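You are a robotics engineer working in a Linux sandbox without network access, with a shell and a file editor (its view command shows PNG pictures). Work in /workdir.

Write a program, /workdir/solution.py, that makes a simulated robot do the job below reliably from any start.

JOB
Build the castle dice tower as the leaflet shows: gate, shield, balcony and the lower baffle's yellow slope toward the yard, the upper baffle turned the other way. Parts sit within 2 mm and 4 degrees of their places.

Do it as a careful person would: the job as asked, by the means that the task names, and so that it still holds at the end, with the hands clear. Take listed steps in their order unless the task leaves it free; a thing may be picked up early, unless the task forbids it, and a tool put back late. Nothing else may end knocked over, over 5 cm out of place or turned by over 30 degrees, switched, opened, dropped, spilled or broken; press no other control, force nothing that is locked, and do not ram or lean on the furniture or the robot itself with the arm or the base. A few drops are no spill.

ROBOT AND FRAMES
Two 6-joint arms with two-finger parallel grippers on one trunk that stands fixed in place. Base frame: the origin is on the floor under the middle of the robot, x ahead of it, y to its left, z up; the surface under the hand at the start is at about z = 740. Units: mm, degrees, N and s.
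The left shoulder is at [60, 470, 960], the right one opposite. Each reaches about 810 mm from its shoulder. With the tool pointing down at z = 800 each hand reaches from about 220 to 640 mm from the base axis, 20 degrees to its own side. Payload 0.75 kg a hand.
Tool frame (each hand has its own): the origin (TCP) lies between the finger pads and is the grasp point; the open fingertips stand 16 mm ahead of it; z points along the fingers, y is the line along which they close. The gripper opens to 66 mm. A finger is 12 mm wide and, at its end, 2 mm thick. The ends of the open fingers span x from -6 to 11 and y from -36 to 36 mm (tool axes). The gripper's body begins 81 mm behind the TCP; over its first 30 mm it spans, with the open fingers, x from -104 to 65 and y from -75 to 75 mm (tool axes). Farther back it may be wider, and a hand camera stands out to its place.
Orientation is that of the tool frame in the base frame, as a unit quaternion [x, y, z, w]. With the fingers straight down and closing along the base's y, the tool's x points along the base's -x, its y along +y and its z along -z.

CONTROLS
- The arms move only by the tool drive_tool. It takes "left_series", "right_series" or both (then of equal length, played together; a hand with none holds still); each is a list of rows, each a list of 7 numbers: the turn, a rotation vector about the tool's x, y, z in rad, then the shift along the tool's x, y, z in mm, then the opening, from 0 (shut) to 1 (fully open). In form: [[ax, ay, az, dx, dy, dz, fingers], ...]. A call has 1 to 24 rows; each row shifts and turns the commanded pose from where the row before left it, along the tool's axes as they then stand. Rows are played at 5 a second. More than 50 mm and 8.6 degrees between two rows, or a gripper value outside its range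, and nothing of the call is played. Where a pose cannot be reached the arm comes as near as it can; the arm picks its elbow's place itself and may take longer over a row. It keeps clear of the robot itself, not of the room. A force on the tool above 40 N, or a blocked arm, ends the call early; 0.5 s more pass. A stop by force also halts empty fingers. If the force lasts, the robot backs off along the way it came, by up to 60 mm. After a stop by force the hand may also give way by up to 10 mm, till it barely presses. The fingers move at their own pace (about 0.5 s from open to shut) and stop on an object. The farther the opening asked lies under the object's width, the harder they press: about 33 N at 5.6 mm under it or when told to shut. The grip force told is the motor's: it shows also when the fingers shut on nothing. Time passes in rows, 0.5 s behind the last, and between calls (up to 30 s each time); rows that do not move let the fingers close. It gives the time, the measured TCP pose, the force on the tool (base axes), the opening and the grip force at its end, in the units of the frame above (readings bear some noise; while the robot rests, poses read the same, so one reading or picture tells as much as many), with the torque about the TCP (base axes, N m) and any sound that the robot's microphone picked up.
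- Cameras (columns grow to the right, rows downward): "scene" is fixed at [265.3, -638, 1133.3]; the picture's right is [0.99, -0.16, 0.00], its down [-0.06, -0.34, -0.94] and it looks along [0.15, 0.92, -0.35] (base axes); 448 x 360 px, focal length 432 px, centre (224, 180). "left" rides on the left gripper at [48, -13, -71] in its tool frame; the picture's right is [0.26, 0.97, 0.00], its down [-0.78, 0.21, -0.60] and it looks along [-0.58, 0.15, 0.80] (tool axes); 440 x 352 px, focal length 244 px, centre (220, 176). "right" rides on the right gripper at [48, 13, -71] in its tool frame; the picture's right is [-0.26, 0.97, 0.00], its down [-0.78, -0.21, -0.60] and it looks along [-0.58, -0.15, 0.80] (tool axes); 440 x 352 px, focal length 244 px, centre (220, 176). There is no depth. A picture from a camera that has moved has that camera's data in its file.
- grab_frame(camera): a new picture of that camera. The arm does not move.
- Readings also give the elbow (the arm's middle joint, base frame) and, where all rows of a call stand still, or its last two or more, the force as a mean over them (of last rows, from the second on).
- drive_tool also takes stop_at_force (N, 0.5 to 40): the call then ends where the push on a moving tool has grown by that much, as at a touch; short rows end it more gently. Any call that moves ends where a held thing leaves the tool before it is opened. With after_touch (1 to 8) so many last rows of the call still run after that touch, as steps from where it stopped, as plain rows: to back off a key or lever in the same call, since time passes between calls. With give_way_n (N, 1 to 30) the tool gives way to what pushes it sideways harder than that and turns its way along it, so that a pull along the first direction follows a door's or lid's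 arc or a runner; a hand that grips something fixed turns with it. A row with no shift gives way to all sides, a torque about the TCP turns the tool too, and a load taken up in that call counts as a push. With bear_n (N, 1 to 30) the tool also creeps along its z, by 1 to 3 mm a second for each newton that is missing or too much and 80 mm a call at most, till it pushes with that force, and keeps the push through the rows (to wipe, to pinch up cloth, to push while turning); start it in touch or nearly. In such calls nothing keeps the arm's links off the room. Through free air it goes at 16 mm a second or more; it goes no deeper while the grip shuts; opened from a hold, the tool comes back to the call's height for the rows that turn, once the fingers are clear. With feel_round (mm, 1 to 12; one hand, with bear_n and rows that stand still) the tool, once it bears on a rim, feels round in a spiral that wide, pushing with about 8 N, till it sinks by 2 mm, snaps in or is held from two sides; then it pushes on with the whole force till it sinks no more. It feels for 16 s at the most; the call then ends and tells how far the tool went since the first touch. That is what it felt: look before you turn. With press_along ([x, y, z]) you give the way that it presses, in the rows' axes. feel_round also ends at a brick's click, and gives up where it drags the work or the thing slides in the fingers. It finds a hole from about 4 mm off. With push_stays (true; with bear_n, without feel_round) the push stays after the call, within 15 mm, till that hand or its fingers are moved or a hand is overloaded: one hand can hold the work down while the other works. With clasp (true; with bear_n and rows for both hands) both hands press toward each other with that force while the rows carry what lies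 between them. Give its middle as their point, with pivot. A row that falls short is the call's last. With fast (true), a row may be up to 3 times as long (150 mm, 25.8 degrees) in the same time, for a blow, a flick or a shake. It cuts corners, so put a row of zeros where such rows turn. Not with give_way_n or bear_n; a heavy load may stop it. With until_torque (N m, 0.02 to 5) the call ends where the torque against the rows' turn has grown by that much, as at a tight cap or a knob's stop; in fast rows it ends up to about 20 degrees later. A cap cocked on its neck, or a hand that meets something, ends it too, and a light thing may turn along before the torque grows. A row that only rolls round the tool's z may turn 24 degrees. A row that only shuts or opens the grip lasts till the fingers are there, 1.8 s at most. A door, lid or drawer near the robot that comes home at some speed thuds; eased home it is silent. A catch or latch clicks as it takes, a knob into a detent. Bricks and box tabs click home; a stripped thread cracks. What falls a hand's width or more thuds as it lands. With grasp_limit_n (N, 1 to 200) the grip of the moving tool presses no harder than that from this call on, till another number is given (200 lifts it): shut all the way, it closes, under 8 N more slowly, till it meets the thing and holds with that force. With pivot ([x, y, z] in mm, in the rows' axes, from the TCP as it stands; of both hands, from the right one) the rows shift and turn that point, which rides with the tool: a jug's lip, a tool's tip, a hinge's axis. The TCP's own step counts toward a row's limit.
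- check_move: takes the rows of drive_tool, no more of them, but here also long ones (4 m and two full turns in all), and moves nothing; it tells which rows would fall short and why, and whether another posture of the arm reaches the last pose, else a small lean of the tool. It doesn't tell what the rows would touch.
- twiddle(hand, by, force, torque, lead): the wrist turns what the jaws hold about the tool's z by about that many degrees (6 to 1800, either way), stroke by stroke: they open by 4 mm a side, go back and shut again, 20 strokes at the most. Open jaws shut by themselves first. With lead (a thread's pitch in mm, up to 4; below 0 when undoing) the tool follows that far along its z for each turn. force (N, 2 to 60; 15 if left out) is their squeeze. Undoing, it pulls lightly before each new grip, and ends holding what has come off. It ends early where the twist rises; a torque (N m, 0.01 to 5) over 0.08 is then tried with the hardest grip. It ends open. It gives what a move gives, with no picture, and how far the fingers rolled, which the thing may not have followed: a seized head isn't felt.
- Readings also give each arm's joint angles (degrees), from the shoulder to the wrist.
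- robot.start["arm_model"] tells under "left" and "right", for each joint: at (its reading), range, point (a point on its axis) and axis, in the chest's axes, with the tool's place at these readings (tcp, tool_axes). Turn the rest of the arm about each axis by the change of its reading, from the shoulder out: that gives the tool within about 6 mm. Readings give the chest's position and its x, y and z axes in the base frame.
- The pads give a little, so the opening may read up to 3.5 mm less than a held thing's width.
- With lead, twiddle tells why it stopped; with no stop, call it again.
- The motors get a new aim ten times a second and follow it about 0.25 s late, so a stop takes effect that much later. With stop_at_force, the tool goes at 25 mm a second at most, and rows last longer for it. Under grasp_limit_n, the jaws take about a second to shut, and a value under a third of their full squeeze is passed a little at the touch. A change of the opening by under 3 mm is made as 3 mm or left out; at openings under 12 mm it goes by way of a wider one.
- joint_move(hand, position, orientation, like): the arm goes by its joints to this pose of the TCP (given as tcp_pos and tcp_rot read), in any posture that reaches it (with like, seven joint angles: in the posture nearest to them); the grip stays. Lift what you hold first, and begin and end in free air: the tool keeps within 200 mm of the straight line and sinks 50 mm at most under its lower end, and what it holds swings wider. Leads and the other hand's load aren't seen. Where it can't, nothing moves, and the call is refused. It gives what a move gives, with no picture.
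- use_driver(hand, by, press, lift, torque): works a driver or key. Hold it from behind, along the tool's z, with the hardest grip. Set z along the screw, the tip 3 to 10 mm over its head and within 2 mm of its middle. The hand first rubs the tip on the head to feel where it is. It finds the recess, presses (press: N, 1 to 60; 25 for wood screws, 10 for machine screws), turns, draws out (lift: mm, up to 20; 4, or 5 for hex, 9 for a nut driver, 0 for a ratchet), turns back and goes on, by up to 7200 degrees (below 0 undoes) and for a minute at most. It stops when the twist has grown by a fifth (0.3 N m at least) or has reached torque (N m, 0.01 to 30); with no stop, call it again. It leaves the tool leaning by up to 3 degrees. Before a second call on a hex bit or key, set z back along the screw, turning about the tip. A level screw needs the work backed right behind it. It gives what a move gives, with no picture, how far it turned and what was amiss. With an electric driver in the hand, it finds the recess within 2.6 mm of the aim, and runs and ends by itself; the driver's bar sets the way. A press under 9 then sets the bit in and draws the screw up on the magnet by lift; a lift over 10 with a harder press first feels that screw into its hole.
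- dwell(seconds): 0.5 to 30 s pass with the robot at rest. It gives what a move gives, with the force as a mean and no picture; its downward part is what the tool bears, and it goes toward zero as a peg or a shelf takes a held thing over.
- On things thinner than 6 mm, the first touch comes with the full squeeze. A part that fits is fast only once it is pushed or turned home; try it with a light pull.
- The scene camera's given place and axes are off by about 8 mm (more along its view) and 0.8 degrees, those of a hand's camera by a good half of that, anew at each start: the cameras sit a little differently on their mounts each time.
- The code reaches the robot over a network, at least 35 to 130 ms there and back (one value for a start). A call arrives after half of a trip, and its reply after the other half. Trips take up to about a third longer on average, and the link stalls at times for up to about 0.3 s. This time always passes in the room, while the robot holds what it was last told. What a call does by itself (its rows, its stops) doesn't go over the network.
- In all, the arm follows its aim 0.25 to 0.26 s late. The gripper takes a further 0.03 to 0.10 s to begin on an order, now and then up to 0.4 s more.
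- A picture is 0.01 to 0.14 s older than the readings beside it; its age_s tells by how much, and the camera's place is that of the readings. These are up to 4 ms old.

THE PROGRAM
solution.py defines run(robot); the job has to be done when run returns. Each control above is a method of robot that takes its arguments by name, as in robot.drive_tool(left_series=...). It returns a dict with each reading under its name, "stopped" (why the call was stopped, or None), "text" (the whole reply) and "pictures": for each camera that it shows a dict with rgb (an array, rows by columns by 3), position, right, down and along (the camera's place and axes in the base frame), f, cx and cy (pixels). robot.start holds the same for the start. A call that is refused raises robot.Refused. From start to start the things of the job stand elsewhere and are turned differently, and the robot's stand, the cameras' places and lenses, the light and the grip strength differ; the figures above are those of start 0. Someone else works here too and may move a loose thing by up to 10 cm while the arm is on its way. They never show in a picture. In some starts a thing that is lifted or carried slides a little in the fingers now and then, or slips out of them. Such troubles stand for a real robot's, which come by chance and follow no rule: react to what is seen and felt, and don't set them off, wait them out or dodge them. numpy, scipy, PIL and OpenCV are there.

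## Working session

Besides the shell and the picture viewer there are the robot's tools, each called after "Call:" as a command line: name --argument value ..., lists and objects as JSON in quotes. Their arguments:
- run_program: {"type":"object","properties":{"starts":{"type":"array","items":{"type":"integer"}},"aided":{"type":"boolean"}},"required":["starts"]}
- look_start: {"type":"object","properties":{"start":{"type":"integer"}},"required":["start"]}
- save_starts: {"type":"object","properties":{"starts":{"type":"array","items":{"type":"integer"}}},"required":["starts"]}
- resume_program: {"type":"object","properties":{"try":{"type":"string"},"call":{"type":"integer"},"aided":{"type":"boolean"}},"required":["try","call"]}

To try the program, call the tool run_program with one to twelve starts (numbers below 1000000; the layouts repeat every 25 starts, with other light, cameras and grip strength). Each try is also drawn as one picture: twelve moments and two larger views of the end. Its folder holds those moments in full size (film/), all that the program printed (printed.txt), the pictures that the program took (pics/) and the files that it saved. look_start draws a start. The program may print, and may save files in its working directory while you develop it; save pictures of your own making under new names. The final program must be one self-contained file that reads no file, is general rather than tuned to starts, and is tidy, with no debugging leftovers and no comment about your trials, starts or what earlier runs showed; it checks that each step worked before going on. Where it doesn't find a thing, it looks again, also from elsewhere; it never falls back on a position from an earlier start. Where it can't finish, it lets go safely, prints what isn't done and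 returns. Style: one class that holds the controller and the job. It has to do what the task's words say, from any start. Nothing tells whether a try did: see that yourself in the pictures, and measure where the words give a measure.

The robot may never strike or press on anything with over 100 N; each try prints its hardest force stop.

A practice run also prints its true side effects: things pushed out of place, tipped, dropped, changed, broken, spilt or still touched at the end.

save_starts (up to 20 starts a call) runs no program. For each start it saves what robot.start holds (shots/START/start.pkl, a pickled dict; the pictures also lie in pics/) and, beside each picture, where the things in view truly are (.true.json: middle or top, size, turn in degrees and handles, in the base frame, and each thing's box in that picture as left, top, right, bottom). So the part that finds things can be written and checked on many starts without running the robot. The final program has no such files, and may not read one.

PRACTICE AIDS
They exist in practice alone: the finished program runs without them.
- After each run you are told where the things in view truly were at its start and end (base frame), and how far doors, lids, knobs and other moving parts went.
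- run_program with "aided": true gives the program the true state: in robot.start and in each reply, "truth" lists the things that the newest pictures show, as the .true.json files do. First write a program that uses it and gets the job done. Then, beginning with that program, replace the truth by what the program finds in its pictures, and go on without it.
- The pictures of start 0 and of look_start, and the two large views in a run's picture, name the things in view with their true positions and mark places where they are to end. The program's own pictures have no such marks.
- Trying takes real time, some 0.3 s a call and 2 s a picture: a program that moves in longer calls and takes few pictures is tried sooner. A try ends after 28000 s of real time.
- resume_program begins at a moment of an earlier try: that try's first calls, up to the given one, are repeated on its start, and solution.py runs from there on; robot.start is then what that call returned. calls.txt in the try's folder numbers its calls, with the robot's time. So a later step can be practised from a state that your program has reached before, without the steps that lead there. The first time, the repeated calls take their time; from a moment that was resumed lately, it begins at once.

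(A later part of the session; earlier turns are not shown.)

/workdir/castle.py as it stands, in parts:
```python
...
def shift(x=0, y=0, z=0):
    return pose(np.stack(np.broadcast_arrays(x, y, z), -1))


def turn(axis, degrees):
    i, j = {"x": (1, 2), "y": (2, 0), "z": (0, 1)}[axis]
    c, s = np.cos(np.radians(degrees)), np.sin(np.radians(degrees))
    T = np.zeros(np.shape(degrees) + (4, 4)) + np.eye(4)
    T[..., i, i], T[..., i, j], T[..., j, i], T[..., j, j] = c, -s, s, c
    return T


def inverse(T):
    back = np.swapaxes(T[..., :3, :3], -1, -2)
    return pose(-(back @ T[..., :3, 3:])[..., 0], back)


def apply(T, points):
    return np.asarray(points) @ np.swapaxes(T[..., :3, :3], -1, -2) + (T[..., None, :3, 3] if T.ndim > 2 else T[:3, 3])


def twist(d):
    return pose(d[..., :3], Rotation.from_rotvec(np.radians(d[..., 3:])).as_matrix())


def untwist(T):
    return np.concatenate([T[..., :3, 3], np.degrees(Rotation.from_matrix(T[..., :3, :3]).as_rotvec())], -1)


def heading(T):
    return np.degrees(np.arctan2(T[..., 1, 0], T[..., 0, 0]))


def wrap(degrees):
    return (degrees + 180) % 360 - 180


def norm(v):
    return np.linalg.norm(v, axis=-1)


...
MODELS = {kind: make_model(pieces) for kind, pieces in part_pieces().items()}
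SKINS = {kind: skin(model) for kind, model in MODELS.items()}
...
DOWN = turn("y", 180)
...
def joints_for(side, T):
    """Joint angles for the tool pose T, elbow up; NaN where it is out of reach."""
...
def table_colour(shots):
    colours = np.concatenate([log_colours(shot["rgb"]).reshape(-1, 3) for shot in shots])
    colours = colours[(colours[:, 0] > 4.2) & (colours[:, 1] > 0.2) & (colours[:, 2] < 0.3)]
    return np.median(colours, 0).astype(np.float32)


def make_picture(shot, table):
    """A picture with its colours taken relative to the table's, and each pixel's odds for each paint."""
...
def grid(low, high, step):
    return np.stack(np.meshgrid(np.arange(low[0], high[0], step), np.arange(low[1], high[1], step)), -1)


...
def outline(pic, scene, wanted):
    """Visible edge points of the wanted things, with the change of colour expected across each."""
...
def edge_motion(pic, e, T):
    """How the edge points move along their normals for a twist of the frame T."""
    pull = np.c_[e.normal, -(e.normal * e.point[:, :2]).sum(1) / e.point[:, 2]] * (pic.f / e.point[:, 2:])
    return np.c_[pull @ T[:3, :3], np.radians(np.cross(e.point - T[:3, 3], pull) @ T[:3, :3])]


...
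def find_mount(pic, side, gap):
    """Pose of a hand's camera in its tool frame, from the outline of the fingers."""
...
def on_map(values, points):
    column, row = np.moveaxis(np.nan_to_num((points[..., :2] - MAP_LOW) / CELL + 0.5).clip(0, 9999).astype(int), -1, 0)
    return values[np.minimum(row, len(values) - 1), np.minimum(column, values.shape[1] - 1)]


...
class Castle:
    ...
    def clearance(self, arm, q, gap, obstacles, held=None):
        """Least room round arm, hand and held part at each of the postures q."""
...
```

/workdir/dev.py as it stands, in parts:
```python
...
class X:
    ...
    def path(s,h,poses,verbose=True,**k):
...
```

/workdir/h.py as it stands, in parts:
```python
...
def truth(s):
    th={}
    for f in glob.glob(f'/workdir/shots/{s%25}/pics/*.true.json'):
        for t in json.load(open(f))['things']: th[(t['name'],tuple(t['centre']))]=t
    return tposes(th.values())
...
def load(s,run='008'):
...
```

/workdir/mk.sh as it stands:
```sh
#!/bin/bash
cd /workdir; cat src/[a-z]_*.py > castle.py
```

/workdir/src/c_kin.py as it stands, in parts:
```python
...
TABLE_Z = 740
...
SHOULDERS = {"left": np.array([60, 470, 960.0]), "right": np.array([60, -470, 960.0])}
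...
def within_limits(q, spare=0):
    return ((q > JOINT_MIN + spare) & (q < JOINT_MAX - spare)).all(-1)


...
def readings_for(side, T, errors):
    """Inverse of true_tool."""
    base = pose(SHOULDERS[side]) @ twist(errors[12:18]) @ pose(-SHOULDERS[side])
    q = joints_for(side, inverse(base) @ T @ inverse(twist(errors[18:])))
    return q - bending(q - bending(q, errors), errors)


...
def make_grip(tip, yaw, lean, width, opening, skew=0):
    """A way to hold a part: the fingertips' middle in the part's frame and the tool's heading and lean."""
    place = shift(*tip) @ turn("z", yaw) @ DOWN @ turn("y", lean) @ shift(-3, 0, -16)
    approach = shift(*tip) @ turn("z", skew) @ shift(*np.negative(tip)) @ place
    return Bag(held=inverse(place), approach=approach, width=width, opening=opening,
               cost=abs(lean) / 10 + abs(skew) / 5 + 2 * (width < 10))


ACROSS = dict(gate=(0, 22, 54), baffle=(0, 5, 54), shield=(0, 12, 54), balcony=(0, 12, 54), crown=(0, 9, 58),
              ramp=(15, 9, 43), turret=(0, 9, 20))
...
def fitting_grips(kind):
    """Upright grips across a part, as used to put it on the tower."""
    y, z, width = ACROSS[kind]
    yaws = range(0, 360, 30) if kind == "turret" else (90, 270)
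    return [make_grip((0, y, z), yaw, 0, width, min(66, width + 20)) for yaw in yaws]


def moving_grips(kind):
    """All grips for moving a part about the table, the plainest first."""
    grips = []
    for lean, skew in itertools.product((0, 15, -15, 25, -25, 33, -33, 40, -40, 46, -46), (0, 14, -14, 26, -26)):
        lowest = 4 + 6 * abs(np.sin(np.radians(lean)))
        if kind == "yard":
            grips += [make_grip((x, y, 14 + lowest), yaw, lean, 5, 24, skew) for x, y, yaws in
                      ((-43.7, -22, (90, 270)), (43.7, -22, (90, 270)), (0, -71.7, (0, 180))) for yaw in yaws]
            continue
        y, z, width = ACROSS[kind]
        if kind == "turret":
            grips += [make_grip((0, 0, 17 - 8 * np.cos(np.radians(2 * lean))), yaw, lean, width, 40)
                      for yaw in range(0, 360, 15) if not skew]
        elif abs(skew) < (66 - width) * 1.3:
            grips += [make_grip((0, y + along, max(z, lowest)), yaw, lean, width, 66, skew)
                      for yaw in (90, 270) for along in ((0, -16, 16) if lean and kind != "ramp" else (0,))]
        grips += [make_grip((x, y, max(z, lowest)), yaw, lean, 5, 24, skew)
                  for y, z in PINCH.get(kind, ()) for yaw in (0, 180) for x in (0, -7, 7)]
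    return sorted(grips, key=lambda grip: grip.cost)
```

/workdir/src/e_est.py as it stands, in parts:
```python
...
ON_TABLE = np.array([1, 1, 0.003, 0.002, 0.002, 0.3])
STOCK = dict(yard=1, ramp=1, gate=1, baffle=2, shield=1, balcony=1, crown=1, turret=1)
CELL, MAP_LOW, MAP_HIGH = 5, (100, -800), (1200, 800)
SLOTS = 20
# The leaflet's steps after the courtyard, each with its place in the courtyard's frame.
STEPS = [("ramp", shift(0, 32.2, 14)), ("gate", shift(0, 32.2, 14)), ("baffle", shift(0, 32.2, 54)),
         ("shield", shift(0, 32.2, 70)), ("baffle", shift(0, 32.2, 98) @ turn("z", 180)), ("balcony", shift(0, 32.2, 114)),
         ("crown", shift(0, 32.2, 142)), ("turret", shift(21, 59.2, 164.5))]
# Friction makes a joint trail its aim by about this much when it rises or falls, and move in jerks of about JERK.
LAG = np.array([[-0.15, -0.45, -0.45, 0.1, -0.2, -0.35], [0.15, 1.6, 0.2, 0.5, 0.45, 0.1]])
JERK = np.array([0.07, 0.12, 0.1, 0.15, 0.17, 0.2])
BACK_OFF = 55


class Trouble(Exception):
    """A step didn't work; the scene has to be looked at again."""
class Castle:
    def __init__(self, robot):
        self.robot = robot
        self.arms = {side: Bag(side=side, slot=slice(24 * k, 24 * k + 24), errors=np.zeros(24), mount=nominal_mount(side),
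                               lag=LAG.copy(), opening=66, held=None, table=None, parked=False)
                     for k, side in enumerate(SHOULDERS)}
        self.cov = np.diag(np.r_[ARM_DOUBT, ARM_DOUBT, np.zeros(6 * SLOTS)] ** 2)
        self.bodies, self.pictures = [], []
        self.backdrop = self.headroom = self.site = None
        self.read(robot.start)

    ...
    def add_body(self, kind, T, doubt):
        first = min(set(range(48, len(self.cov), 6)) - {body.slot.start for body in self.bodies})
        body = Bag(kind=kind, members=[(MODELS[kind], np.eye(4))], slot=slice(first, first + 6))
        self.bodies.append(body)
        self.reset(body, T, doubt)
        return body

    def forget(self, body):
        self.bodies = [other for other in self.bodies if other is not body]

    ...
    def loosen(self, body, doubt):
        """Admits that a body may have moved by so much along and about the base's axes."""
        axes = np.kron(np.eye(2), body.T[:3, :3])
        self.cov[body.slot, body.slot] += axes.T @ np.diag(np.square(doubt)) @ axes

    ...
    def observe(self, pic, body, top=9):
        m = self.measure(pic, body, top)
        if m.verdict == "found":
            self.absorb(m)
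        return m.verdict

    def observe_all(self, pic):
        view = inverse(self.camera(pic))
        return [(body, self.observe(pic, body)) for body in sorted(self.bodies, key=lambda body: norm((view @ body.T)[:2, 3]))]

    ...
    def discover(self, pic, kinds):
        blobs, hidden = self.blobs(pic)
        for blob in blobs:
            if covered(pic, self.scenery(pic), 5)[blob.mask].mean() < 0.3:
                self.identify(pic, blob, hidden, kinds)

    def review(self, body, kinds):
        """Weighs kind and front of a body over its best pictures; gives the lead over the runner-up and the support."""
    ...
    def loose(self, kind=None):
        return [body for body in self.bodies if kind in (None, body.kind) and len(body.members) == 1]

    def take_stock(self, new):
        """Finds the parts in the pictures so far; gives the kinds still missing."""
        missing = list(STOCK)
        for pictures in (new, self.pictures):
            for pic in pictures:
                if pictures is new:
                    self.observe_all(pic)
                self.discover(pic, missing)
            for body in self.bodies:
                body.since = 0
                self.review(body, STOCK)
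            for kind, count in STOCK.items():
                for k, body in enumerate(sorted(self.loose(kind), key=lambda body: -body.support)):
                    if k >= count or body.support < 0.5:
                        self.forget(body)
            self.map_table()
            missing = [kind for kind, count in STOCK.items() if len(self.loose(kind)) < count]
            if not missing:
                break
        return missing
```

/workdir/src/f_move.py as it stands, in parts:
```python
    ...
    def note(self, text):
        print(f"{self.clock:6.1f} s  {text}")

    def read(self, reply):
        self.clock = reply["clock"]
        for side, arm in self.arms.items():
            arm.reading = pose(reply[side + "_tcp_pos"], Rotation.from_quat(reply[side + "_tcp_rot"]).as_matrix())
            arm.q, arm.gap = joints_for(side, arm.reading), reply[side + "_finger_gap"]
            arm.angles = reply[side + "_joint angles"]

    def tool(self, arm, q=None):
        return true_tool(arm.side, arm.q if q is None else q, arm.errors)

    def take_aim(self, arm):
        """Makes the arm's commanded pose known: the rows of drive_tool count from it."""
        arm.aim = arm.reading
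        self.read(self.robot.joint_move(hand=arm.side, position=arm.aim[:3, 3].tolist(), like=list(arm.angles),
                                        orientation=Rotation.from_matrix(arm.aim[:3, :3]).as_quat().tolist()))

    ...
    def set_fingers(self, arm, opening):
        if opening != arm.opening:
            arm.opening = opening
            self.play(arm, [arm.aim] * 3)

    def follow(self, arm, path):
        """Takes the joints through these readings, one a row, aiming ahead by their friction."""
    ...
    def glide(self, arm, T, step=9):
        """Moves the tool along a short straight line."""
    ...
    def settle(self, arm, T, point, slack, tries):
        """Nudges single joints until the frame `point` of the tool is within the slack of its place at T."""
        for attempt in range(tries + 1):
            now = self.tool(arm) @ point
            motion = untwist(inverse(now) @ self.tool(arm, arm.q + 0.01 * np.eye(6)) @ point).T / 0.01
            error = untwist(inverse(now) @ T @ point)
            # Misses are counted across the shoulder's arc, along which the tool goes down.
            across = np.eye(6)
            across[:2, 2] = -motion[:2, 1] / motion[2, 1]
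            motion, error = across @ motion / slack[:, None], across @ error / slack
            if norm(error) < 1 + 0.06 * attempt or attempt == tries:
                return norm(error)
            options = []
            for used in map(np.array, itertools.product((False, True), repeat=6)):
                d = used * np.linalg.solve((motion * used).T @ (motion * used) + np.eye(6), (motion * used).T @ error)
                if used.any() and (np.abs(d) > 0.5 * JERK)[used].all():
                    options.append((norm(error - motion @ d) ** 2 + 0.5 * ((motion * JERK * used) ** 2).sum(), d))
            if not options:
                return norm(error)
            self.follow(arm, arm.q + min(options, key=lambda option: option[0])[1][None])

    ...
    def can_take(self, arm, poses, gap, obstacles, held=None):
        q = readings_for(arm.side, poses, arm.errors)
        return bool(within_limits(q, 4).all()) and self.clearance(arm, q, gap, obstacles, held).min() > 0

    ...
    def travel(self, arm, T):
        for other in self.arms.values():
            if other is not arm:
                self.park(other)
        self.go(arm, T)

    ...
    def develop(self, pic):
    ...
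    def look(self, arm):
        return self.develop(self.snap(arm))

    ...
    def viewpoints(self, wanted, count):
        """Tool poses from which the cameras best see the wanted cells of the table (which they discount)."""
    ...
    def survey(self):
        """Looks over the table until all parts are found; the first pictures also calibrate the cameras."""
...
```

View /workdir/tmp/a.png

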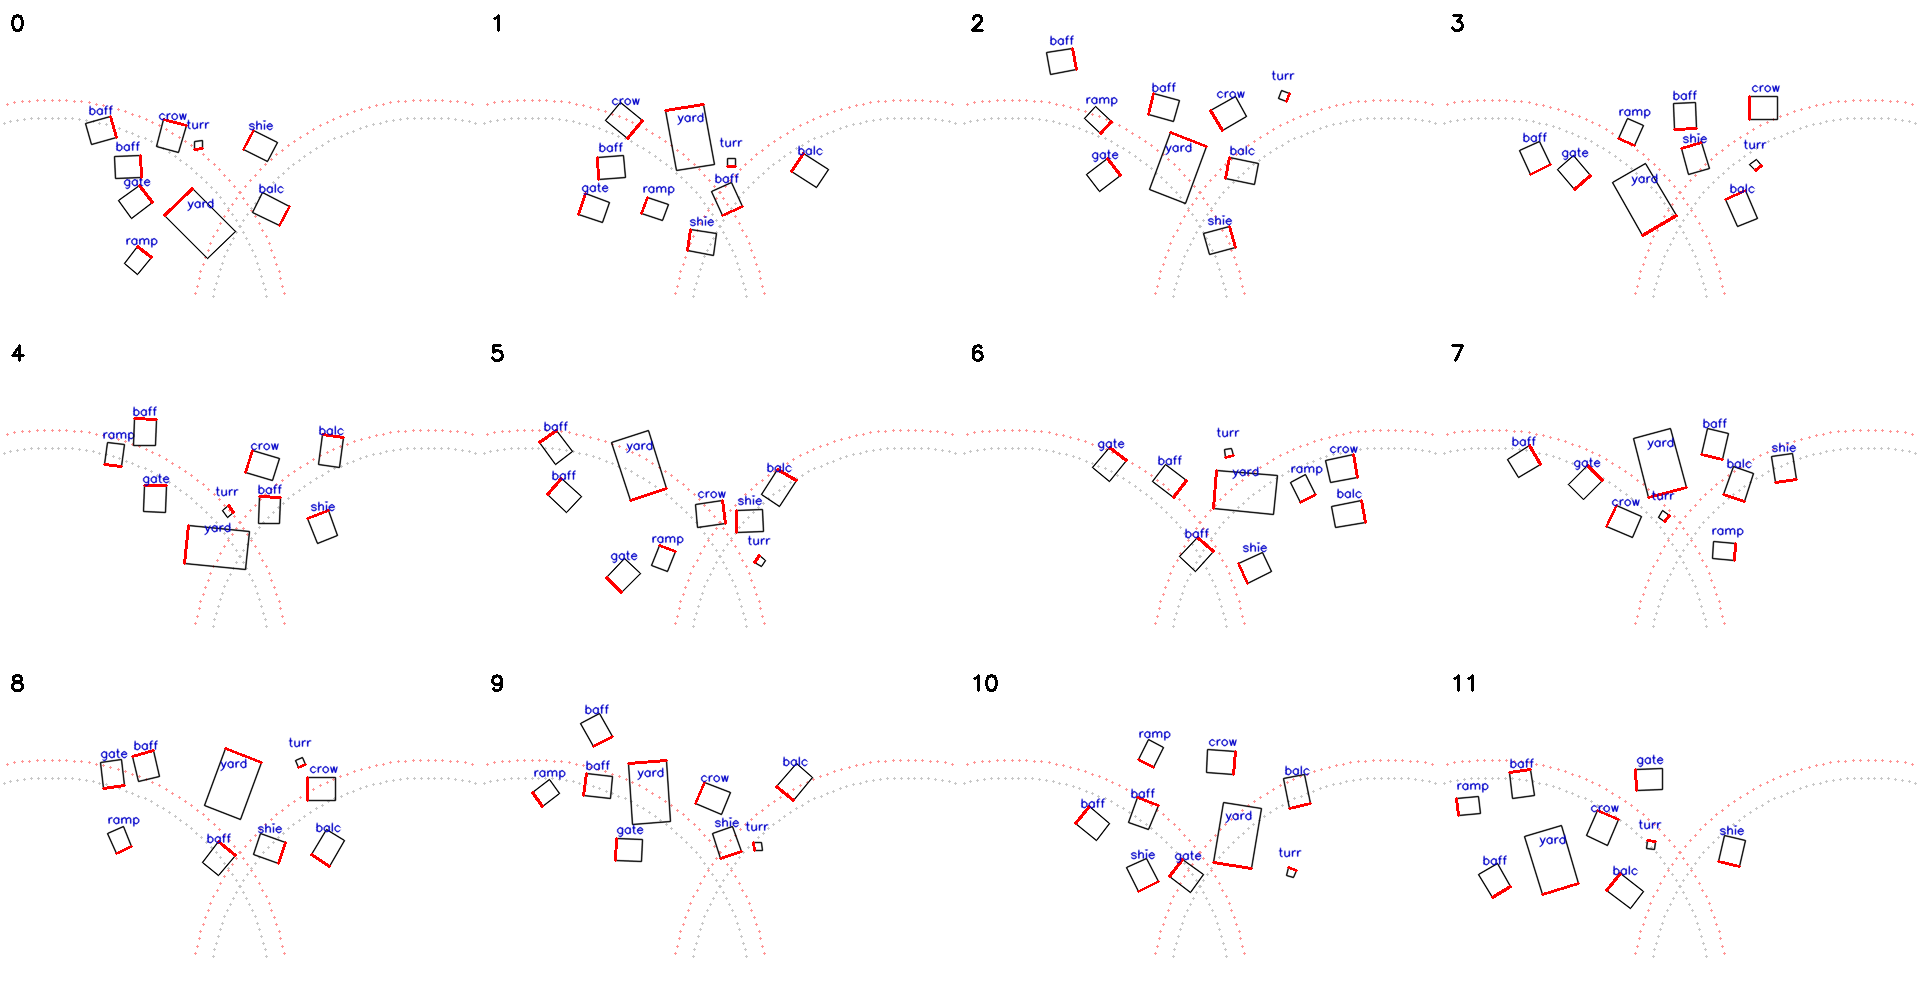

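```bash
cd /workdir && python - <<'E'
import re
p='src/c_kin.py'; s=open(p).read()
s=s.replace('''    yaws = range(0, 360, 30) if kind == "turret" else (90, 270)
    return [make_grip((0, y, z), yaw, 0, width, min(66, width + 20)) for yaw in yaws]''','''    yaws = range(0, 360, 30) if kind == "turret" else (90, 270)
    return [make_grip((0, y, z + abs(lean) / 10), yaw, lean, width, min(66, width + 20)) for lean in (0, 12, -12) for yaw in yaws]''')
s=s.replace('''    return sorted(grips, key=lambda grip: grip.cost)
''','''    return sorted(grips, key=lambda grip: grip.cost)


STOCK = dict(yard=1, ramp=1, gate=1, baffle=2, shield=1, balcony=1, crown=1, turret=1)
FITTING_GRIPS = {kind: fitting_grips(kind) for kind in ACROSS}
MOVING_GRIPS = {kind: moving_grips(kind) for kind in STOCK}
''')
open(p,'w').write(s)
p='src/e_est.py'; s=open(p).read()
s=s.replace("STOCK = dict(yard=1, ramp=1, gate=1, baffle=2, shield=1, balcony=1, crown=1, turret=1)\n","")
s=s.replace("BACK_OFF = 55\n","SPARE = np.array([4, 4, 11, 4, 4, 6])\nBACK_OFF, LIFT = 55, 25\n")
s=s.replace("body = Bag(kind=kind, members=[(MODELS[kind], np.eye(4))], slot=slice(first, first + 6))","body = Bag(kind=kind, members=[(MODELS[kind], np.eye(4))], slot=slice(first, first + 6), step=-1, lead=np.inf)")
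s=s.replace("        self.bodies, self.pictures = [], []\n","        self.bodies, self.pictures, self.hints = [], [], []\n")
s=s.replace("""            missing = [kind for kind, count in STOCK.items() if len(self.loose(kind)) < count]
""","""            missing = self.missing()
""")
s=s.replace("""    def take_stock(self, new):""","""    def missing(self):
        have = [model for body in self.bodies for model, _ in body.members]
        have += [MODELS[arm.held.kind] for arm in self.arms.values() if arm.held]
        return [kind for kind, count in STOCK.items() if sum(model is MODELS[kind] for model in have) < count]

    def take_stock(self, new):""")
if not s.endswith('\n'): s+='\n'
open(p,'w').write(s)
p='src/f_move.py'; s=open(p).read()
s=s.replace("""            across[:2, 2] = -motion[:2, 1] / motion[2, 1]
""","""            across[:, 2] = -motion[:, 1] / motion[2, 1]
            across[2, 2] = 1
""")
if not s.endswith('\n'): s+='\n'
open(p,'w').write(s)
E
cat > src/g_job.py <<'E'

    def sight(self, arm, body, top=9):
        """Looks at a body that is about to be worked on; it is given up as moved if it isn't there."""
        pic = self.look(arm)
        verdict = self.observe(pic, body, top)
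        if verdict == "absent":
            self.hints.append(body.T[:3, 3])
            if len(body.members) == 1:
                self.forget(body)
            raise Trouble(f"the {body.kind} isn't where it was")
        for other in self.bodies:
            if other is not body:
                self.observe(pic, other)
        return verdict

    def look_again(self):
        """Searches for missing parts, first round the places where they were last."""
        cells = grid(MAP_LOW, MAP_HIGH, CELL)[::4, ::4]
        near = sum(np.exp(-(norm(cells - hint[:2]) / 110) ** 2) for hint in self.hints)
        wanted = (near + 0.02) * (self.backdrop[::4, ::4] == 0)
        for count in (2, 2, 4, 8):
            for arm, T in self.viewpoints(wanted, count):
                self.travel(arm, T)
                pic, known = self.look(arm), len(self.bodies)
                self.observe_all(pic)
                self.discover(pic, self.missing())
                for body in self.bodies[known:]:
                    self.review(body, [body.kind])
                if not self.missing():
                    self.hints = []
                    return
        raise Trouble(f"can't find the {' and the '.join(self.missing())}")

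    # ------------------------------------------------------------ planning

    @property
    def tower(self):
        return next(body for body in self.bodies if body.kind == "yard")

    def in_reach(self, arm, tools):
        """Whether the arm reaches these tool poses, and also backed off and lifted from them."""
        poses = np.array([tools, tools @ shift(z=-BACK_OFF), shift(z=LIFT) @ tools])
        return within_limits(readings_for(arm.side, poses, arm.errors), SPARE).all(0)

    def has_room(self, arm, kind, T, tool, grip, obstacles):
        """Whether the open hand gets to this tool pose at a part at T, and the part can be lifted."""
        empty, laden = tool @ shift(z=np.array([0, -12, -25, -BACK_OFF])), shift(z=np.array([6, LIFT])) @ tool
        return (self.can_take(arm, empty, grip.opening, obstacles + [(MODELS[kind], T)])
                and self.can_take(arm, laden, grip.width, obstacles, Bag(kind=kind, T=grip.held)))

    def ways_to_take(self, kind, T, grips, obstacles):
        """Arms and grips for a part at the pose T, the easiest first."""
        tools, options = T @ np.array([grip.approach for grip in grips]), []
        for arm in self.arms.values():
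            q = readings_for(arm.side, tools, arm.errors)
            strain = np.abs(q[:, 5]) / 400 + np.abs(q[:, 3]) / 60 + 15 / q[:, 2]
            options += [(grips[k].cost + strain[k], arm, k) for k in np.flatnonzero(self.in_reach(arm, tools))]
        for _, arm, k in sorted(options, key=lambda option: option[0]):
            if self.has_room(arm, kind, T, tools[k], grips[k], obstacles):
                yield arm, grips[k]

    def queue(self):
        """The loose parts in the order of the steps still to do."""
        parts = []
        for step in range(len(self.tower.members) - 1, len(STEPS)):
            free = [body for body in self.loose(STEPS[step][0]) if not any(body is other for other in parts)]
            parts.append(min(free, key=lambda body: norm(body.T[:3, 3] - self.site[:3, 3])))
            parts[-1].step = step
        return parts

    def place_for(self, arm, grip, step):
        """The step's place in the courtyard's frame (the turret's heading is free), if the arm reaches it."""
        kind, place = STEPS[step]
        places = place @ turn("z", np.arange(0, 360 if kind == "turret" else 1, 15))
        tools = self.site @ places @ inverse(grip.held)
        q = readings_for(arm.side, tools, arm.errors)
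        ease = np.where(self.in_reach(arm, tools), q[:, 2] - 0.03 * np.abs(q[:, 5]), -np.inf)
        return places[ease.argmax()] if ease.max() > -np.inf else None

    def planned_tower(self, steps):
        return [(MODELS["yard"], self.site)] + [(MODELS[kind], self.site @ place) for kind, place in STEPS[:steps]]

    def direct_way(self, body, T):
        """Arm, grip and place to bring a part from the pose T to the tower when its turn comes."""
        gone = [other for other in self.bodies if other.step <= body.step]
        for arm, grip in self.ways_to_take(body.kind, T, FITTING_GRIPS[body.kind], self.planned_tower(body.step) + self.obstacles(*gone)):
            place = self.place_for(arm, grip, body.step)
            if place is not None:
                return arm, grip, place
        return None

    def suits(self, sites):
        """Whether both arms can build a whole tower on courtyards at these poses."""
        good = True
        for arm, (kind, place) in itertools.product(self.arms.values(), (STEPS[0], STEPS[-2])):
            good &= np.any([self.in_reach(arm, sites @ place @ inverse(grip.held)) for grip in FITTING_GRIPS[kind][:2]], 0)
        return good

    def distances(self, sites, body):
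        """Room between a part and courtyards at these poses."""
        local = apply(inverse(sites) @ body.T, SKINS[body.kind])
        return norm(np.maximum(np.abs(local[..., :2]) - MODELS["yard"].half[:2], 0)).min(-1)

    def plan_move(self, body, targets, costs, obstacles, accept):
        """Arm, grip and target for moving a part to one of the target poses."""
        options = []
        ways = self.ways_to_take(body.kind, body.T, MOVING_GRIPS[body.kind], self.obstacles(body))
        for rank, (arm, grip) in enumerate(itertools.islice(ways, 10)):
            tools = targets @ inverse(grip.held)
            q = readings_for(arm.side, tools, arm.errors)
            total = np.where(self.in_reach(arm, tools), costs + 0.4 * grip.cost + 0.03 * rank + np.abs(q[:, 3]) / 80, np.inf)
            options += [(total[k], arm, grip, targets[k]) for k in np.argsort(total)[:40] if total[k] < np.inf]
        for _, arm, grip, T in sorted(options, key=lambda option: option[0]):
            if self.has_room(arm, body.kind, T, T @ inverse(grip.held), grip, obstacles(T)) and accept(T):
                return arm, grip, T
        return None

    def plan_site(self):
        """A move of the courtyard to where both arms reach the tower, with few parts in the way."""
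        x, y, yaw = np.mgrid[270:351:10, -20:21:10, 0:360:10].reshape(3, -1)
        sites = shift(x, y, TABLE_Z) @ turn("z", yaw) @ shift(y=-RIM_Y)
        costs = np.hypot(x - 60, np.abs(y) + 470) / 25
        margins = on_map(self.room, apply(sites, SKINS["yard"])).min(1)
        costs += np.maximum(25 - margins, 0) / 10
        parts = [body for body in self.bodies if body is not self.tower]
        for body in parts:
            costs += np.maximum(self.distances(sites, body) < 15, 0.7 * (np.hypot(x - body.T[0, 3], y - body.T[1, 3]) < 135))
        for arm in self.arms.values():
            costs += sum(1.0 - self.in_reach(arm, sites @ STEPS[-2][1] @ inverse(grip.held)) for grip in FITTING_GRIPS["crown"][:2])
        good = self.suits(sites) & (margins > 0)
        return self.plan_move(self.tower, sites[good], costs[good], accept=lambda T: True,
                              obstacles=lambda T: self.obstacles(self.tower, *[b for b in parts if self.distances(T, b) < 15]))

    def free_spots(self, kind, obstacles):
        """Poses on the table well away from its edges and from the obstacles, with a cost for each."""
        spots = grid((270, -560), (570, 561), 20).reshape(-1, 2)
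        points = np.c_[spots, np.full(len(spots), TABLE_Z + 8)]
        room = np.min([norm(np.maximum(np.abs(apply(inverse(T), points) - m.centre)[:, :2] - m.half[:2], 0)) for m, T in obstacles], 0)
        room -= norm(MODELS[kind].half[:2])
        reach = np.min([norm(spots - shoulder[:2]) for shoulder in SHOULDERS.values()], 0)
        edge = on_map(self.room, spots)
        costs = (3 * np.exp(-room / 20) + 3 * np.exp((55 - edge) / 20) + ((reach - 400) / 110) ** 2
                 + 3 * np.exp((140 - norm(spots - apply(self.site, [0, RIM_Y, 0])[:2])) / 30))
        best = [k for k in np.argsort(costs) if room[k] > 12 and edge[k] > 50][:160]
        poses = shift(*spots[best].T[..., None], TABLE_Z) @ turn("z", np.arange(0, 360, 15))
        return poses.reshape(-1, 4, 4), np.repeat(costs[best], 24)

    def plan_aside(self, body):
        """A move of a part to a spot from which it can go straight to the tower."""
        obstacles = self.obstacles(body) + self.planned_tower(0)
        spots, costs = self.free_spots(body.kind, obstacles)
        costs = costs + norm(spots[:, :2, 3] - body.T[:2, 3]) / 400
        return self.plan_move(body, spots, costs, lambda T: obstacles, lambda T: self.direct_way(body, T))

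    def blockers(self, body):
        """The parts that hinder taking a body, for the grip that has fewest."""
        others = [other for other in self.loose() if other is not body and other is not self.tower]
        ways = self.ways_to_take(body.kind, body.T, MOVING_GRIPS[body.kind], self.obstacles(body, *others))
        groups = [[other for other in others if not self.has_room(arm, body.kind, body.T, body.T @ grip.approach, grip,
                                                                  [(MODELS[other.kind], other.T)])]
                  for arm, grip in itertools.islice(ways, 12)]
        return min(filter(None, groups), key=len, default=[])

    def next_action(self):
        """What to do next: make room, move the courtyard or put the next part on."""
        tower = self.tower
        self.site, site_move = tower.T, None
        if len(tower.members) == 1 and not self.suits(tower.T):
            site_move = self.plan_site()
            self.site = site_move[2] if site_move else shift(310, -RIM_Y, TABLE_Z)
        parts = self.queue()
        if self.site is tower.T:
            awkward = [body for body in parts if not self.direct_way(body, body.T)]
        elif site_move:
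            awkward = [body for body in parts if self.distances(self.site, body) < 15]
            if not awkward:
                return lambda: self.move(tower, *site_move)
        else:
            awkward = self.blockers(tower)
        for _ in range(3):
            for body in sorted(awkward, key=lambda body: body.T[0, 3]):
                move = self.plan_aside(body)
                if move:
                    return lambda: self.move(body, *move)
            way = self.site is tower.T and self.direct_way(parts[0], parts[0].T)
            if way:
                return lambda: self.build_on(parts[0], *way)
            awkward = [other for body in awkward for other in self.blockers(body)]
        raise Trouble(f"found no way to get at the {parts[0].kind if self.site is tower.T else 'yard'}")

    # ------------------------------------------------------------ handling the parts

    def take(self, arm, body, grip):
        self.set_fingers(arm, grip.opening)
        planned = body.T
        self.travel(arm, planned @ grip.approach @ shift(z=-BACK_OFF))
        self.sight(arm, body)
        if body.lead < 150:
            kind = body.kind
            self.review(body, STOCK)
            if body.kind != kind or abs(wrap(heading(body.T) - heading(planned))) > 45:
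                raise Trouble(f"took another view of the {kind}")
        slack = np.array([1.5, 1.2, 2.5, 1.5, 1.5, 1.5])
        self.glide(arm, body.T @ grip.approach @ shift(z=-40))
        self.settle(arm, body.T @ grip.approach @ shift(z=-40), np.eye(4), 1.3 * slack, 3)
        self.glide(arm, body.T @ grip.approach)
        self.settle(arm, body.T @ grip.approach, np.eye(4), slack, 3)
        self.sight(arm, body)
        off = untwist(inverse(self.tool(arm)) @ body.T @ grip.approach) * [1, 0, 1, 0, 1, 0]
        self.set_fingers(arm, 0)
        if abs(arm.gap + 1 - grip.width) > 3:
            self.set_fingers(arm, grip.opening)
            self.loosen(body, ON_TABLE * 8)
            raise Trouble(f"no proper grip on the {body.kind}")
        self.forget(body)
        arm.held = Bag(kind=body.kind, T=twist(off) @ grip.held, gap=arm.gap, opening=grip.opening)
        self.glide(arm, shift(z=LIFT) @ self.tool(arm))
        self.look(arm)

    def let_go(self, arm, T, doubt):
        """Leaves the held part, expected at the pose T, and backs off."""
        held, arm.held = arm.held, None
        body = self.add_body(held.kind, T, doubt)
        self.set_fingers(arm, held.opening)
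        self.glide(arm, self.tool(arm) @ shift(z=-BACK_OFF))
        return body

    def put_down(self, arm, T):
        self.travel(arm, shift(z=LIFT) @ T @ inverse(arm.held.T))
        self.observe_all(self.look(arm))
        self.glide(arm, shift(z=6) @ T @ inverse(arm.held.T))
        self.settle(arm, shift(z=6) @ T @ inverse(arm.held.T), arm.held.T, np.array([2, 2, 2.5, 1, 1, 1.5]), 2)
        self.glide(arm, shift(z=-1.5) @ T @ inverse(arm.held.T), 3)
        T = self.tool(arm) @ arm.held.T
        self.sight(arm, self.let_go(arm, shift(*T[:2, 3], TABLE_Z) @ turn("z", heading(T)), ON_TABLE * 4))

    def move(self, body, arm, grip, T):
        self.note(f"moving the {body.kind} with the {arm.side} hand")
        self.take(arm, body, grip)
        self.put_down(arm, T)

    def lookout(self, arm, tool):
        """A tool pose near the given one from which the tower's top shows best past the held part."""
        pic, best = Bag(**vars(self.pictures[-1])), (np.inf, shift(z=LIFT) @ tool)
        obstacles, tower = self.obstacles(), self.tower
        for x, y, z in itertools.product((-40, -20, 0, 30), (-45, 0, 45), (22, 45)):
            T = shift(z=z) @ tool @ shift(x, y)
            if self.can_take(arm, T[None], arm.gap, obstacles, arm.held):
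                view = inverse(T @ arm.mount) @ tower.T
                pic.up, count = view[:3, 2], len(tower.members)
                e = outline(pic, [(m, view @ place) for m, place in tower.members] + pic.hand, range(max(0, count - 2), count))
                motion = edge_motion(pic, e, inverse(T @ arm.mount) @ tool @ arm.held.T)
                doubt = np.linalg.inv((motion.T * e.weight / 8) @ motion + np.diag([0.1, 0.1, 0.5, 4, 4, 0.3]))
                best = min(best, (np.trace(doubt[:3, :3]) + (x * x + y * y + z * z) / 300 ** 2, T), key=lambda option: option[0])
        return best[1]

    def seat(self, arm, place):
        """Lowers the held part into its place; gives whether it went in."""
        held, tower = arm.held, self.tower

        def readings(rise):
            return readings_for(arm.side, tower.T @ shift(z=rise) @ place @ inverse(held.T), arm.errors)

        def hover():
            return self.tool(arm, readings(ENTRY[held.kind]) - [0, 0.75, 0, 0, 0, 0])

        def miss():
            return untwist(inverse(tower.T @ place) @ self.tool(arm) @ held.T)

        self.travel(arm, self.lookout(arm, self.tool(arm, readings(0))))
        self.sight(arm, tower, 2)
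        for attempt in range(5):
            self.glide(arm, self.tool(arm, readings(ENTRY[held.kind] + 12)))
            self.glide(arm, hover())
            self.sight(arm, tower, 2)
            left = self.settle(arm, hover(), held.T, np.array(SLACK[held.kind]), 12)
            self.trace("hover", left, miss())
            depth = miss()[2] + 1.5
            self.follow(arm, arm.q + np.linspace(0, 1, 7)[1:, None] * [0, np.degrees(depth / norm(self.tool(arm)[:2, 3] - SHOULDERS[arm.side][:2])), 0, 0, 0, 0])
            self.trace("down", miss())
            self.sight(arm, tower, 2)
            self.trace("seen", miss())
            if miss()[2] < 2.2:
                return True
            self.loosen(tower, ON_TABLE * 1.5)
        return False

    def build_on(self, body, arm, grip, place):
        self.note(f"putting the {body.kind} on with the {arm.side} hand")
        self.take(arm, body, grip)
        if not self.seat(arm, place):
            raise Trouble(f"the {body.kind} doesn't go in")
        tower = self.tower
        body = self.let_go(arm, tower.T @ place, [1.5, 1.5, 2, 2.5, 2.5, 2])
        self.loosen(tower, ON_TABLE * 1.5)
        pic = self.look(arm)
        self.observe(pic, tower)
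        verdict = self.observe(pic, body)
        miss = untwist(inverse(tower.T @ place) @ body.T)
        self.trace("placed", verdict, miss)
        if verdict != "found" or norm(miss[:2]) > 2 or abs(miss[2]) > 1.6 or norm(miss[3:5]) > 2.5:
            raise Trouble(f"the {body.kind} doesn't sit right")
        self.forget(body)
        tower.members.append((MODELS[body.kind], place @ twist(np.clip(miss, -0.5, 0.5) * [1, 1, 0, 0, 0, 1])))

    # ------------------------------------------------------------ the job

    def trace(self, *values):
        pass

    def begin(self):
        for arm in self.arms.values():
            self.take_aim(arm)
        self.survey()

    def done(self):
        return not self.missing() and len(self.tower.members) > len(STEPS)

    def advance(self):
        if self.missing():
            self.look_again()
        else:
            self.next_action()()
E
python - <<'E'
p='/workdir/src/e_est.py'; s=open(p).read()
s=s.replace('''STEPS = [("ramp", shift(0, 32.2, 14)), ("gate", shift(0, 32.2, 14)), ("baffle", shift(0, 32.2, 54)),
         ("shield", shift(0, 32.2, 70)), ("baffle", shift(0, 32.2, 98) @ turn("z", 180)), ("balcony", shift(0, 32.2, 114)),
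         ("crown", shift(0, 32.2, 142)), ("turret", shift(21, 59.2, 164.5))]
''','''RIM_Y = 32.2
STEPS = [("ramp", shift(0, RIM_Y, 14)), ("gate", shift(0, RIM_Y, 14)), ("baffle", shift(0, RIM_Y, 54)),
         ("shield", shift(0, RIM_Y, 70)), ("baffle", shift(0, RIM_Y, 98) @ turn("z", 180)), ("balcony", shift(0, RIM_Y, 114)),
         ("crown", shift(0, RIM_Y, 142)), ("turret", shift(21, RIM_Y + 27, 164.5))]
# How high over its seat a part first meets what guides it, and how well it has to be aimed there.
ENTRY = dict.fromkeys(ACROSS, 4.3) | dict(ramp=5, turret=7)
SLACK = dict.fromkeys(ACROSS, (0.7, 0.7, 3, 1.2, 1.2, 0.8)) | dict(ramp=(0.4, 0.4, 3, 1.5, 1.5, 0.5), turret=(0.5, 0.5, 3, 2, 2, 20))
''')
open(p,'w').write(s)
E
./mk.sh; cat > plan.py <<'E'
# offline planner test on true layouts with maps from the survey logs
from h import *
import functools
def fake(s):
    L=pickle.load(open(f'/workdir/runs/008_start{s}/log.pkl','rb'))
    st=pickle.load(open(f'/workdir/shots/{s}/start.pkl','rb'))
    c=Castle(Bag(start=st))
    f=f'/workdir/tmp/surv{s}.pkl'
    if not os.path.exists(f):
        raw=[]
        for l in L:
            c.read(l['read']); arm=c.arms[l['cam']]; raw.append(Bag(arm=arm,q=arm.q,gap=66,shot=l['pic']))
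        for arm in c.arms.values():
            shots=[p.shot for p in raw if p.arm is arm]; arm.table=table_colour(shots)
            arm.mount=find_mount(make_picture(dict(shots[0],rgb=np.max([x['rgb'] for x in shots],0)),arm.table),arm.side,66)
        c.take_stock([c.develop(p) for p in raw])
        pickle.dump((c.backdrop,c.room,c.headroom,[(a.errors,a.mount) for a in c.arms.values()],[(b.kind,b.T) for b in c.bodies]),open(f,'wb'))
    c=Castle(Bag(start=st))
    c.backdrop,c.room,c.headroom,e,B=pickle.load(open(f,'rb'))
    for a,(er,m) in zip(c.arms.values(),e): a.errors=er; a.mount=m
    for k,T in B: c.add_body(k,T,ON_TABLE)
    for k,T in truth(s):
        if min(norm(T[:2,3]-b[1][:2,3]) for b in B)>40: c.add_body(k,T,ON_TABLE)
    return c
def gname(g):
    z=inverse(g.held)[:3,2]; return f"{'p' if g.width<10 else 'a'}{np.degrees(np.arccos(min(1,-z[2]))):.0f}/{g.cost:.1f}"
def sim(c):
    out=[]
    def move(body,arm,grip,T):
        out.append(f"{body.kind[:4]}:{arm.side[0]}{gname(grip)}>{T[0,3]:.0f},{T[1,3]:.0f},{heading(T):.0f}"); body.T=T
    def build(body,arm,grip,place):
        out.append(f"+{body.kind[:2]}{arm.side[0].upper()}{gname(grip)[1:-4] if grip.cost else ''}"); c.forget(body); c.tower.members.append((MODELS[body.kind],place))
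    c.move=move; c.build_on=build
    try:
        for i in range(30):
            if c.done(): break
            c.advance()
    except Trouble as t: out.append('TROUBLE '+str(t))
    return out
if __name__=='__main__':
  for s in map(int,sys.argv[1:]):
    c=fake(s); t0=time.time(); out=sim(c)
    print(s,'%.0fs'%(time.time()-t0),' '.join(out),flush=True)
E
(python plan.py 0 1 2 3 4 5 > tmp/o1 2>&1 &  python plan.py 6 7 8 9 10 11 > tmp/o2 2>&1; wait); cat tmp/o1 tmp/o2
```

```text
0 1s yard:lp0/2.0>270,42,180 shie:ra15/1.5>430,-260,120 +raL +gaL +baL +shR +baL +baR +crL12 +tuL12
1 1s shie:ra0/0.0>330,-200,-120 yard:lp15/3.5>270,32,180 +raL +gaL +baR +shR +baL +baR +crL12 +tuR12
2 1s shie:ra0/0.0>390,-260,-90 yard:lp15/3.5>276,-32,10 crow:rp40/8.8>450,-400,30 turr:ra25/2.5>490,-300,-165 +raL12 +gaL TROUBLE found no way to get at the baffle
3 1s yard:lp0/2.0>240,11,-110 ramp:la15/1.5>370,200,-120 crow:rp15/3.5>450,-320,-165 +raL +gaL TROUBLE found no way to get at the baffle
4 1s yard:lp0/2.0>270,-32,0 crow:ra25/2.5>450,-360,-75 baff:la25/2.5>450,380,-105 +raL +gaL +baR +shR +baL +baR12 +crR +tuL12
5 1s yard:lp0/2.0>276,32,170 +raL12 +gaL +baL +shR +baL +baR +crL12 +tuR12
6 1s baff:la0/0.0>390,240,-105 yard:rp0/2.0>270,32,180 baff:lp15/3.5>470,400,0 turr:ra25/2.5>390,-240,-165 +raR +gaL +baL +shR +baL +baR +crR +tuR
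7 1s yard:lp15/3.5>242,-6,-60 +raR +gaL balc:ra0/0.0>390,-220,150 baff:ra40/6.8>450,-380,75 +baR +shR +baL +baR +crL +tuL
8 1s yard:lp46/6.6>302,-20,90 baff:la15/1.5>370,180,45 baff:la15/1.5>470,460,90 turr:ra25/2.5>450,-360,150 +raL +gaL +baL +shR +baL +baR +crR +tuR
9 1s yard:lp15/3.5>312,-0,90 crow:ra33/3.3>430,-280,-90 balc:ra15/1.5>470,-440,75 +raL +gaL +baL baff:la46/7.4>450,380,120 +shR12 +baL +baR +crR +tuR
10 1s gate:la0/0.0>450,420,180 yard:rp0/2.0>302,6,100 TROUBLE found no way to get at the ramp
11 1s yard:lp0/2.0>249,25,-140 gate:lp25/4.5>430,360,-30 +raL +gaL +baL +shR +baL +baL +crL +tuL
```

```bash
cd /workdir && ls src && cat > t14.py <<'E'
from plan import *
for s,kind in((2,'baffle'),(3,'baffle'),(10,'ramp'),(10,'crown')):
    c=fake(s)
    for b in c.loose(kind):
        d=[norm(b.T[:2,3]-SHOULDERS[k][:2]) for k in SHOULDERS]
        if min(d)<600: continue
        arm=list(c.arms.values())[int(np.argmin(d))]
        G=MOVING_GRIPS[kind]; tools=b.T@np.array([g.approach for g in G])
        ok=c.in_reach(arm,tools); q=readings_for(arm.side,tools,arm.errors)
        print(s,kind,b.T[:3,3],heading(b.T).round(),np.round(d),'n',len(G),'ik',np.isfinite(q).all(1).sum(),'lim',within_limits(q).sum(),'reach',ok.sum(),'headroom',on_map(c.headroom,b.T[:3,3]))
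        for k in np.flatnonzero(within_limits(q))[:8]:
            g=G[k]; qq=readings_for(arm.side,tools[k]@shift(z=np.array([0,-12,-25,-55])),arm.errors)
            hr=c.headroom; a=c.clearance(arm,qq,g.opening,[]).min(); c.headroom=None
            t=c.clearance(arm,qq,g.opening,[]).min()
            print('   ',gname(g),q[k].round(),'leaflet %.0f table %.0f self %.1f others %.0f'%(a,t,c.clearance(arm,qq,g.opening,[(MODELS[kind],b.T)]).min(),c.clearance(arm,qq,g.opening,c.obstacles(b)).min())); c.headroom=hr
E
python t14.py
```

```text
a_head.py
b_shapes.py
c_kin.py
d_vis.py
e_est.py
f_move.py
g_job.py
2 baffle [621.    81.65 739.99] 165.0 [682. 787.] n 516 ik 81 lim 38 reach 11 headroom 85.0
    p33/5.3 [-41.  66.  44.  22.  42. 143.] leaflet 3 table 3 self -3.4 others 3
    p33/5.3 [-41.  66.  42.  22.  42. -36.] leaflet 3 table 3 self -3.4 others 3
    p40/6.0 [-42.  64.  51.  34.  32. 132.] leaflet 3 table 3 self -3.6 others -9
    p40/6.0 [-41.  66.  47.  32.  34. 135.] leaflet 3 table 3 self -2.4 others -9
    p40/6.0 [-42.  62.  54.  36.  31. 130.] leaflet 3 table 3 self -3.4 others -9
    p40/6.0 [-41.  64.  50.  33.  33. -46.] leaflet 3 table 3 self -3.1 others -6
    p40/6.0 [-41.  66.  46.  31.  34. -44.] leaflet 3 table 3 self -0.3 others -6
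    p40/6.0 [-42.  63.  53.  35.  31. -49.] leaflet 3 table 3 self -3.4 others -5
2 baffle [741.87 334.17 740.  ] 8.0 [ 695. 1054.] n 516 ik 101 lim 47 reach 19 headroom 100.0
    p33/5.3 [-12.  64.  47.  19.  38. 151.] leaflet 4 table 4 self -3.1 others -8
    p33/5.3 [-12.  62.  51.  20.  37. 150.] leaflet 4 table 4 self -3.4 others -7
    p33/5.3 [-12.  66.  43.  18.  40. 152.] leaflet 4 table 4 self -0.2 others -3
    p33/5.3 [-12.  65.  45.  18.  39. -28.] leaflet 4 table 4 self -1.0 others 4
    p33/5.3 [-12.  63.  49.  19.  37. -29.] leaflet 4 table 4 self -3.4 others 4
    p33/5.3 [-11.  67.  41.  17.  41. -27.] leaflet 4 table 4 self 2.8 others 4
    p40/6.0 [-13.  61.  57.  32.  27. 138.] leaflet 3 table 3 self -3.6 others -9
    p40/6.0 [-13.  59.  60.  34.  26. 136.] leaflet 3 table 3 self -3.4 others -9
3 baffle [609.5   -5.41 739.98] -87.0 [727. 720.] n 516 ik 17 lim 2 reach 0 headroom 92.875984
    a46/7.4 [  47.   66.   51.  -45.   31. -116.] leaflet -10 table -10 self -10.3 others -10
    a46/7.4 [ 47.  66.  50. -45.  31.  64.] leaflet 2 table 2 self 0.2 others -14
10 ramp [672.46 119.86 740.03] -117.0 [705. 850.] n 110 ik 23 lim 5 reach 0 headroom 90.0
    a46/4.6 [-31.  64.  53.  11.  18. 171.] leaflet -10 table -10 self -9.6 others -10
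    a46/4.6 [-31.  65.  52.  10.  19.  -9.] leaflet 3 table 3 self 2.6 others 3
    a46/7.4 [-35.  67.  48.  38.  27. 133.] leaflet -10 table -10 self -9.6 others -10
    a46/7.4 [ -27.   65.   51.  -27.   22. -141.] leaflet -10 table -10 self -9.6 others -10
    a46/7.4 [-27.  66.  50. -26.  23.  38.] leaflet 3 table 3 self 2.6 others 2
10 crown [649.42 -55.02 739.95] -5.0 [789. 721.] n 722 ik 57 lim 25 reach 5 headroom 96.968994
    p40/8.8 [  39.   66.   47.  -30.   37. -131.] leaflet 4 table 4 self -3.6 others -8
    p40/8.8 [  39.   64.   50.  -32.   36. -129.] leaflet 4 table 4 self -3.4 others -8
    p40/8.8 [ 38.  66.  45. -29.  38.  47.] leaflet 4 table 4 self -3.6 others 4
    p40/8.8 [ 39.  65.  48. -31.  37.  49.] leaflet 4 table 4 self -3.4 others 4
    p46/9.4 [  39.   64.   54.  -46.   30. -116.] leaflet -9 table -9 self -8.6 others -9
    p46/9.4 [  40.   63.   56.  -48.   30. -113.] leaflet -9 table -9 self -8.6 others -9
    p46/9.4 [  39.   65.   51.  -43.   31. -118.] leaflet -9 table -9 self -8.6 others -9
    p46/9.4 [ 39.  64.  52. -44.  31.  62.] leaflet 3 table 3 self -3.6 others -0
```

```bash
cd /workdir && python - <<'E'
from h import *
st=pickle.load(open('shots/0/start.pkl','rb'))
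for j in st['arm_model']['left']['joints'] if 'joints' in st['arm_model']['left'] else st['arm_model']['left']: print(j)
for s in range(12):
    st=pickle.load(open(f'shots/{s}/start.pkl','rb'))
    print(s,st['chest position'], end='; ')
# reach table
for z in(760,775):
  for lean in(0,15,25,33,40,46,52,58):
    r=np.arange(500,800); T=shift(60+r,470,z)@DOWN@turn('y',-lean); 
    if T[0,0,2]<-1e-6: T=shift(60+r,470,z)@DOWN@turn('y',lean)
    q=joints_for('left',T); o=[]
    for lim in(63,66,68,70):
        k=np.flatnonzero((q[:,1]<lim)&(q[:,2]>30)); o.append((int(r[k[-1]]),q[k[-1],[1,2,4]].round()))
    print(z,lean,*o)
E
```

```text
at
range
point
axis
slides
tcp
tool_axes
0 [0.1, -0.2, 960.2]; 1 [0.2, 0.1, 959.9]; 2 [0.1, -0.1, 959.9]; 3 [0.1, 0.2, 959.9]; 4 [0.1, -0.0, 960.2]; 5 [0.1, 0.0, 959.9]; 6 [0.0, 0.1, 960.1]; 7 [-0.0, -0.0, 959.9]; 8 [0.0, 0.1, 960.0]; 9 [0.2, 0.1, 960.1]; 10 [0.0, 0.1, 960.0]; 11 [0.0, 0.1, 960.2]; 760 0 (582, array([63., 44., 74.])) (590, array([66., 38., 77.])) (595, array([68., 33., 79.])) (597, array([69., 31., 80.]))
760 15 (632, array([63., 45., 57.])) (640, array([66., 39., 60.])) (645, array([68., 35., 63.])) (649, array([70., 31., 65.]))
760 25 (661, array([63., 47., 45.])) (670, array([66., 41., 48.])) (675, array([68., 37., 50.])) (679, array([70., 33., 52.]))
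760 33 (680, array([63., 50., 34.])) (690, array([66., 44., 38.])) (695, array([68., 40., 39.])) (700, array([70., 36., 41.]))
760 40 (693, array([63., 53., 24.])) (704, array([66., 47., 28.])) (710, array([68., 43., 30.])) (715, array([70., 39., 32.]))
760 46 (701, array([63., 56., 15.])) (713, array([66., 49., 19.])) (720, array([68., 45., 21.])) (726, array([70., 41., 23.]))
760 52 (705, array([63., 60.,  6.])) (718, array([66., 53.,  9.])) (726, array([68., 49., 11.])) (733, array([70., 44., 14.]))
760 58 (706, array([63., 63.,  4.])) (720, array([66., 57.,  1.])) (729, array([68., 52.,  2.])) (736, array([70., 48.,  4.]))
775 0 (586, array([63., 41., 77.])) (593, array([66., 35., 80.])) (597, array([68., 31., 82.])) (597, array([68., 31., 82.]))
775 15 (636, array([63., 42., 60.])) (644, array([66., 36., 64.])) (648, array([68., 32., 65.])) (649, array([68., 31., 66.]))
775 25 (666, array([63., 44., 48.])) (674, array([66., 38., 51.])) (678, array([68., 34., 53.])) (682, array([70., 30., 55.]))
775 33 (686, array([63., 47., 37.])) (694, array([66., 41., 40.])) (700, array([68., 36., 43.])) (704, array([70., 33., 45.]))
775 40 (700, array([63., 50., 27.])) (709, array([66., 44., 30.])) (715, array([68., 40., 33.])) (720, array([70., 35., 35.]))
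775 46 (709, array([63., 52., 19.])) (719, array([66., 47., 22.])) (726, array([68., 42., 24.])) (731, array([70., 38., 26.]))
775 52 (714, array([63., 56.,  9.])) (726, array([66., 50., 12.])) (733, array([68., 46., 15.])) (739, array([70., 42., 17.]))
775 58 (716, array([63., 60.,  1.])) (729, array([66., 54.,  3.])) (737, array([68., 49.,  5.])) (744, array([70., 45.,  7.]))
```

```bash
cd /workdir && python - <<'E'
from h import *
st=pickle.load(open('shots/0/start.pkl','rb'))
for s in SHOULDERS: print(st['arm_model'][s]['range'])
for s in range(12):
    th={}
    for f in glob.glob(f'/workdir/shots/{s%25}/pics/*.true.json'):
        for t in json.load(open(f))['things']: th[(t['name'],tuple(t['centre']))]=t
    r=[(round(norm(np.array(t['centre'][:2]))),round(min(norm(np.array(t['centre'])-v) for v in SHOULDERS.values()))) for t in th.values() if t['name']!='leaflet']
    print(s,np.max(r,0),[ (t['centre'],t['yaw']) for t in th.values() if t['name']=='leaflet'])
E
```

```text
[[-175.0, 175.0], [-104.0, 70.0], [0.0, 0.0], [2.0, 178.0], [-175.0, 175.0], [-105.0, 126.0], [-175.0, 175.0]]
[[-175.0, 175.0], [-104.0, 70.0], [0.0, 0.0], [2.0, 178.0], [-175.0, 175.0], [-105.0, 126.0], [-175.0, 175.0]]
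0 [671 665] [([737.0, 79.0, 873.0], -91.0)]
1 [645 667] []
2 [824 729] []
3 [665 745] []
4 [686 681] []
5 [732 621] []
6 [657 695] []
7 [691 706] []
8 [693 726] []
9 [788 716] []
10 [677 747] []
11 [752 697] []
```

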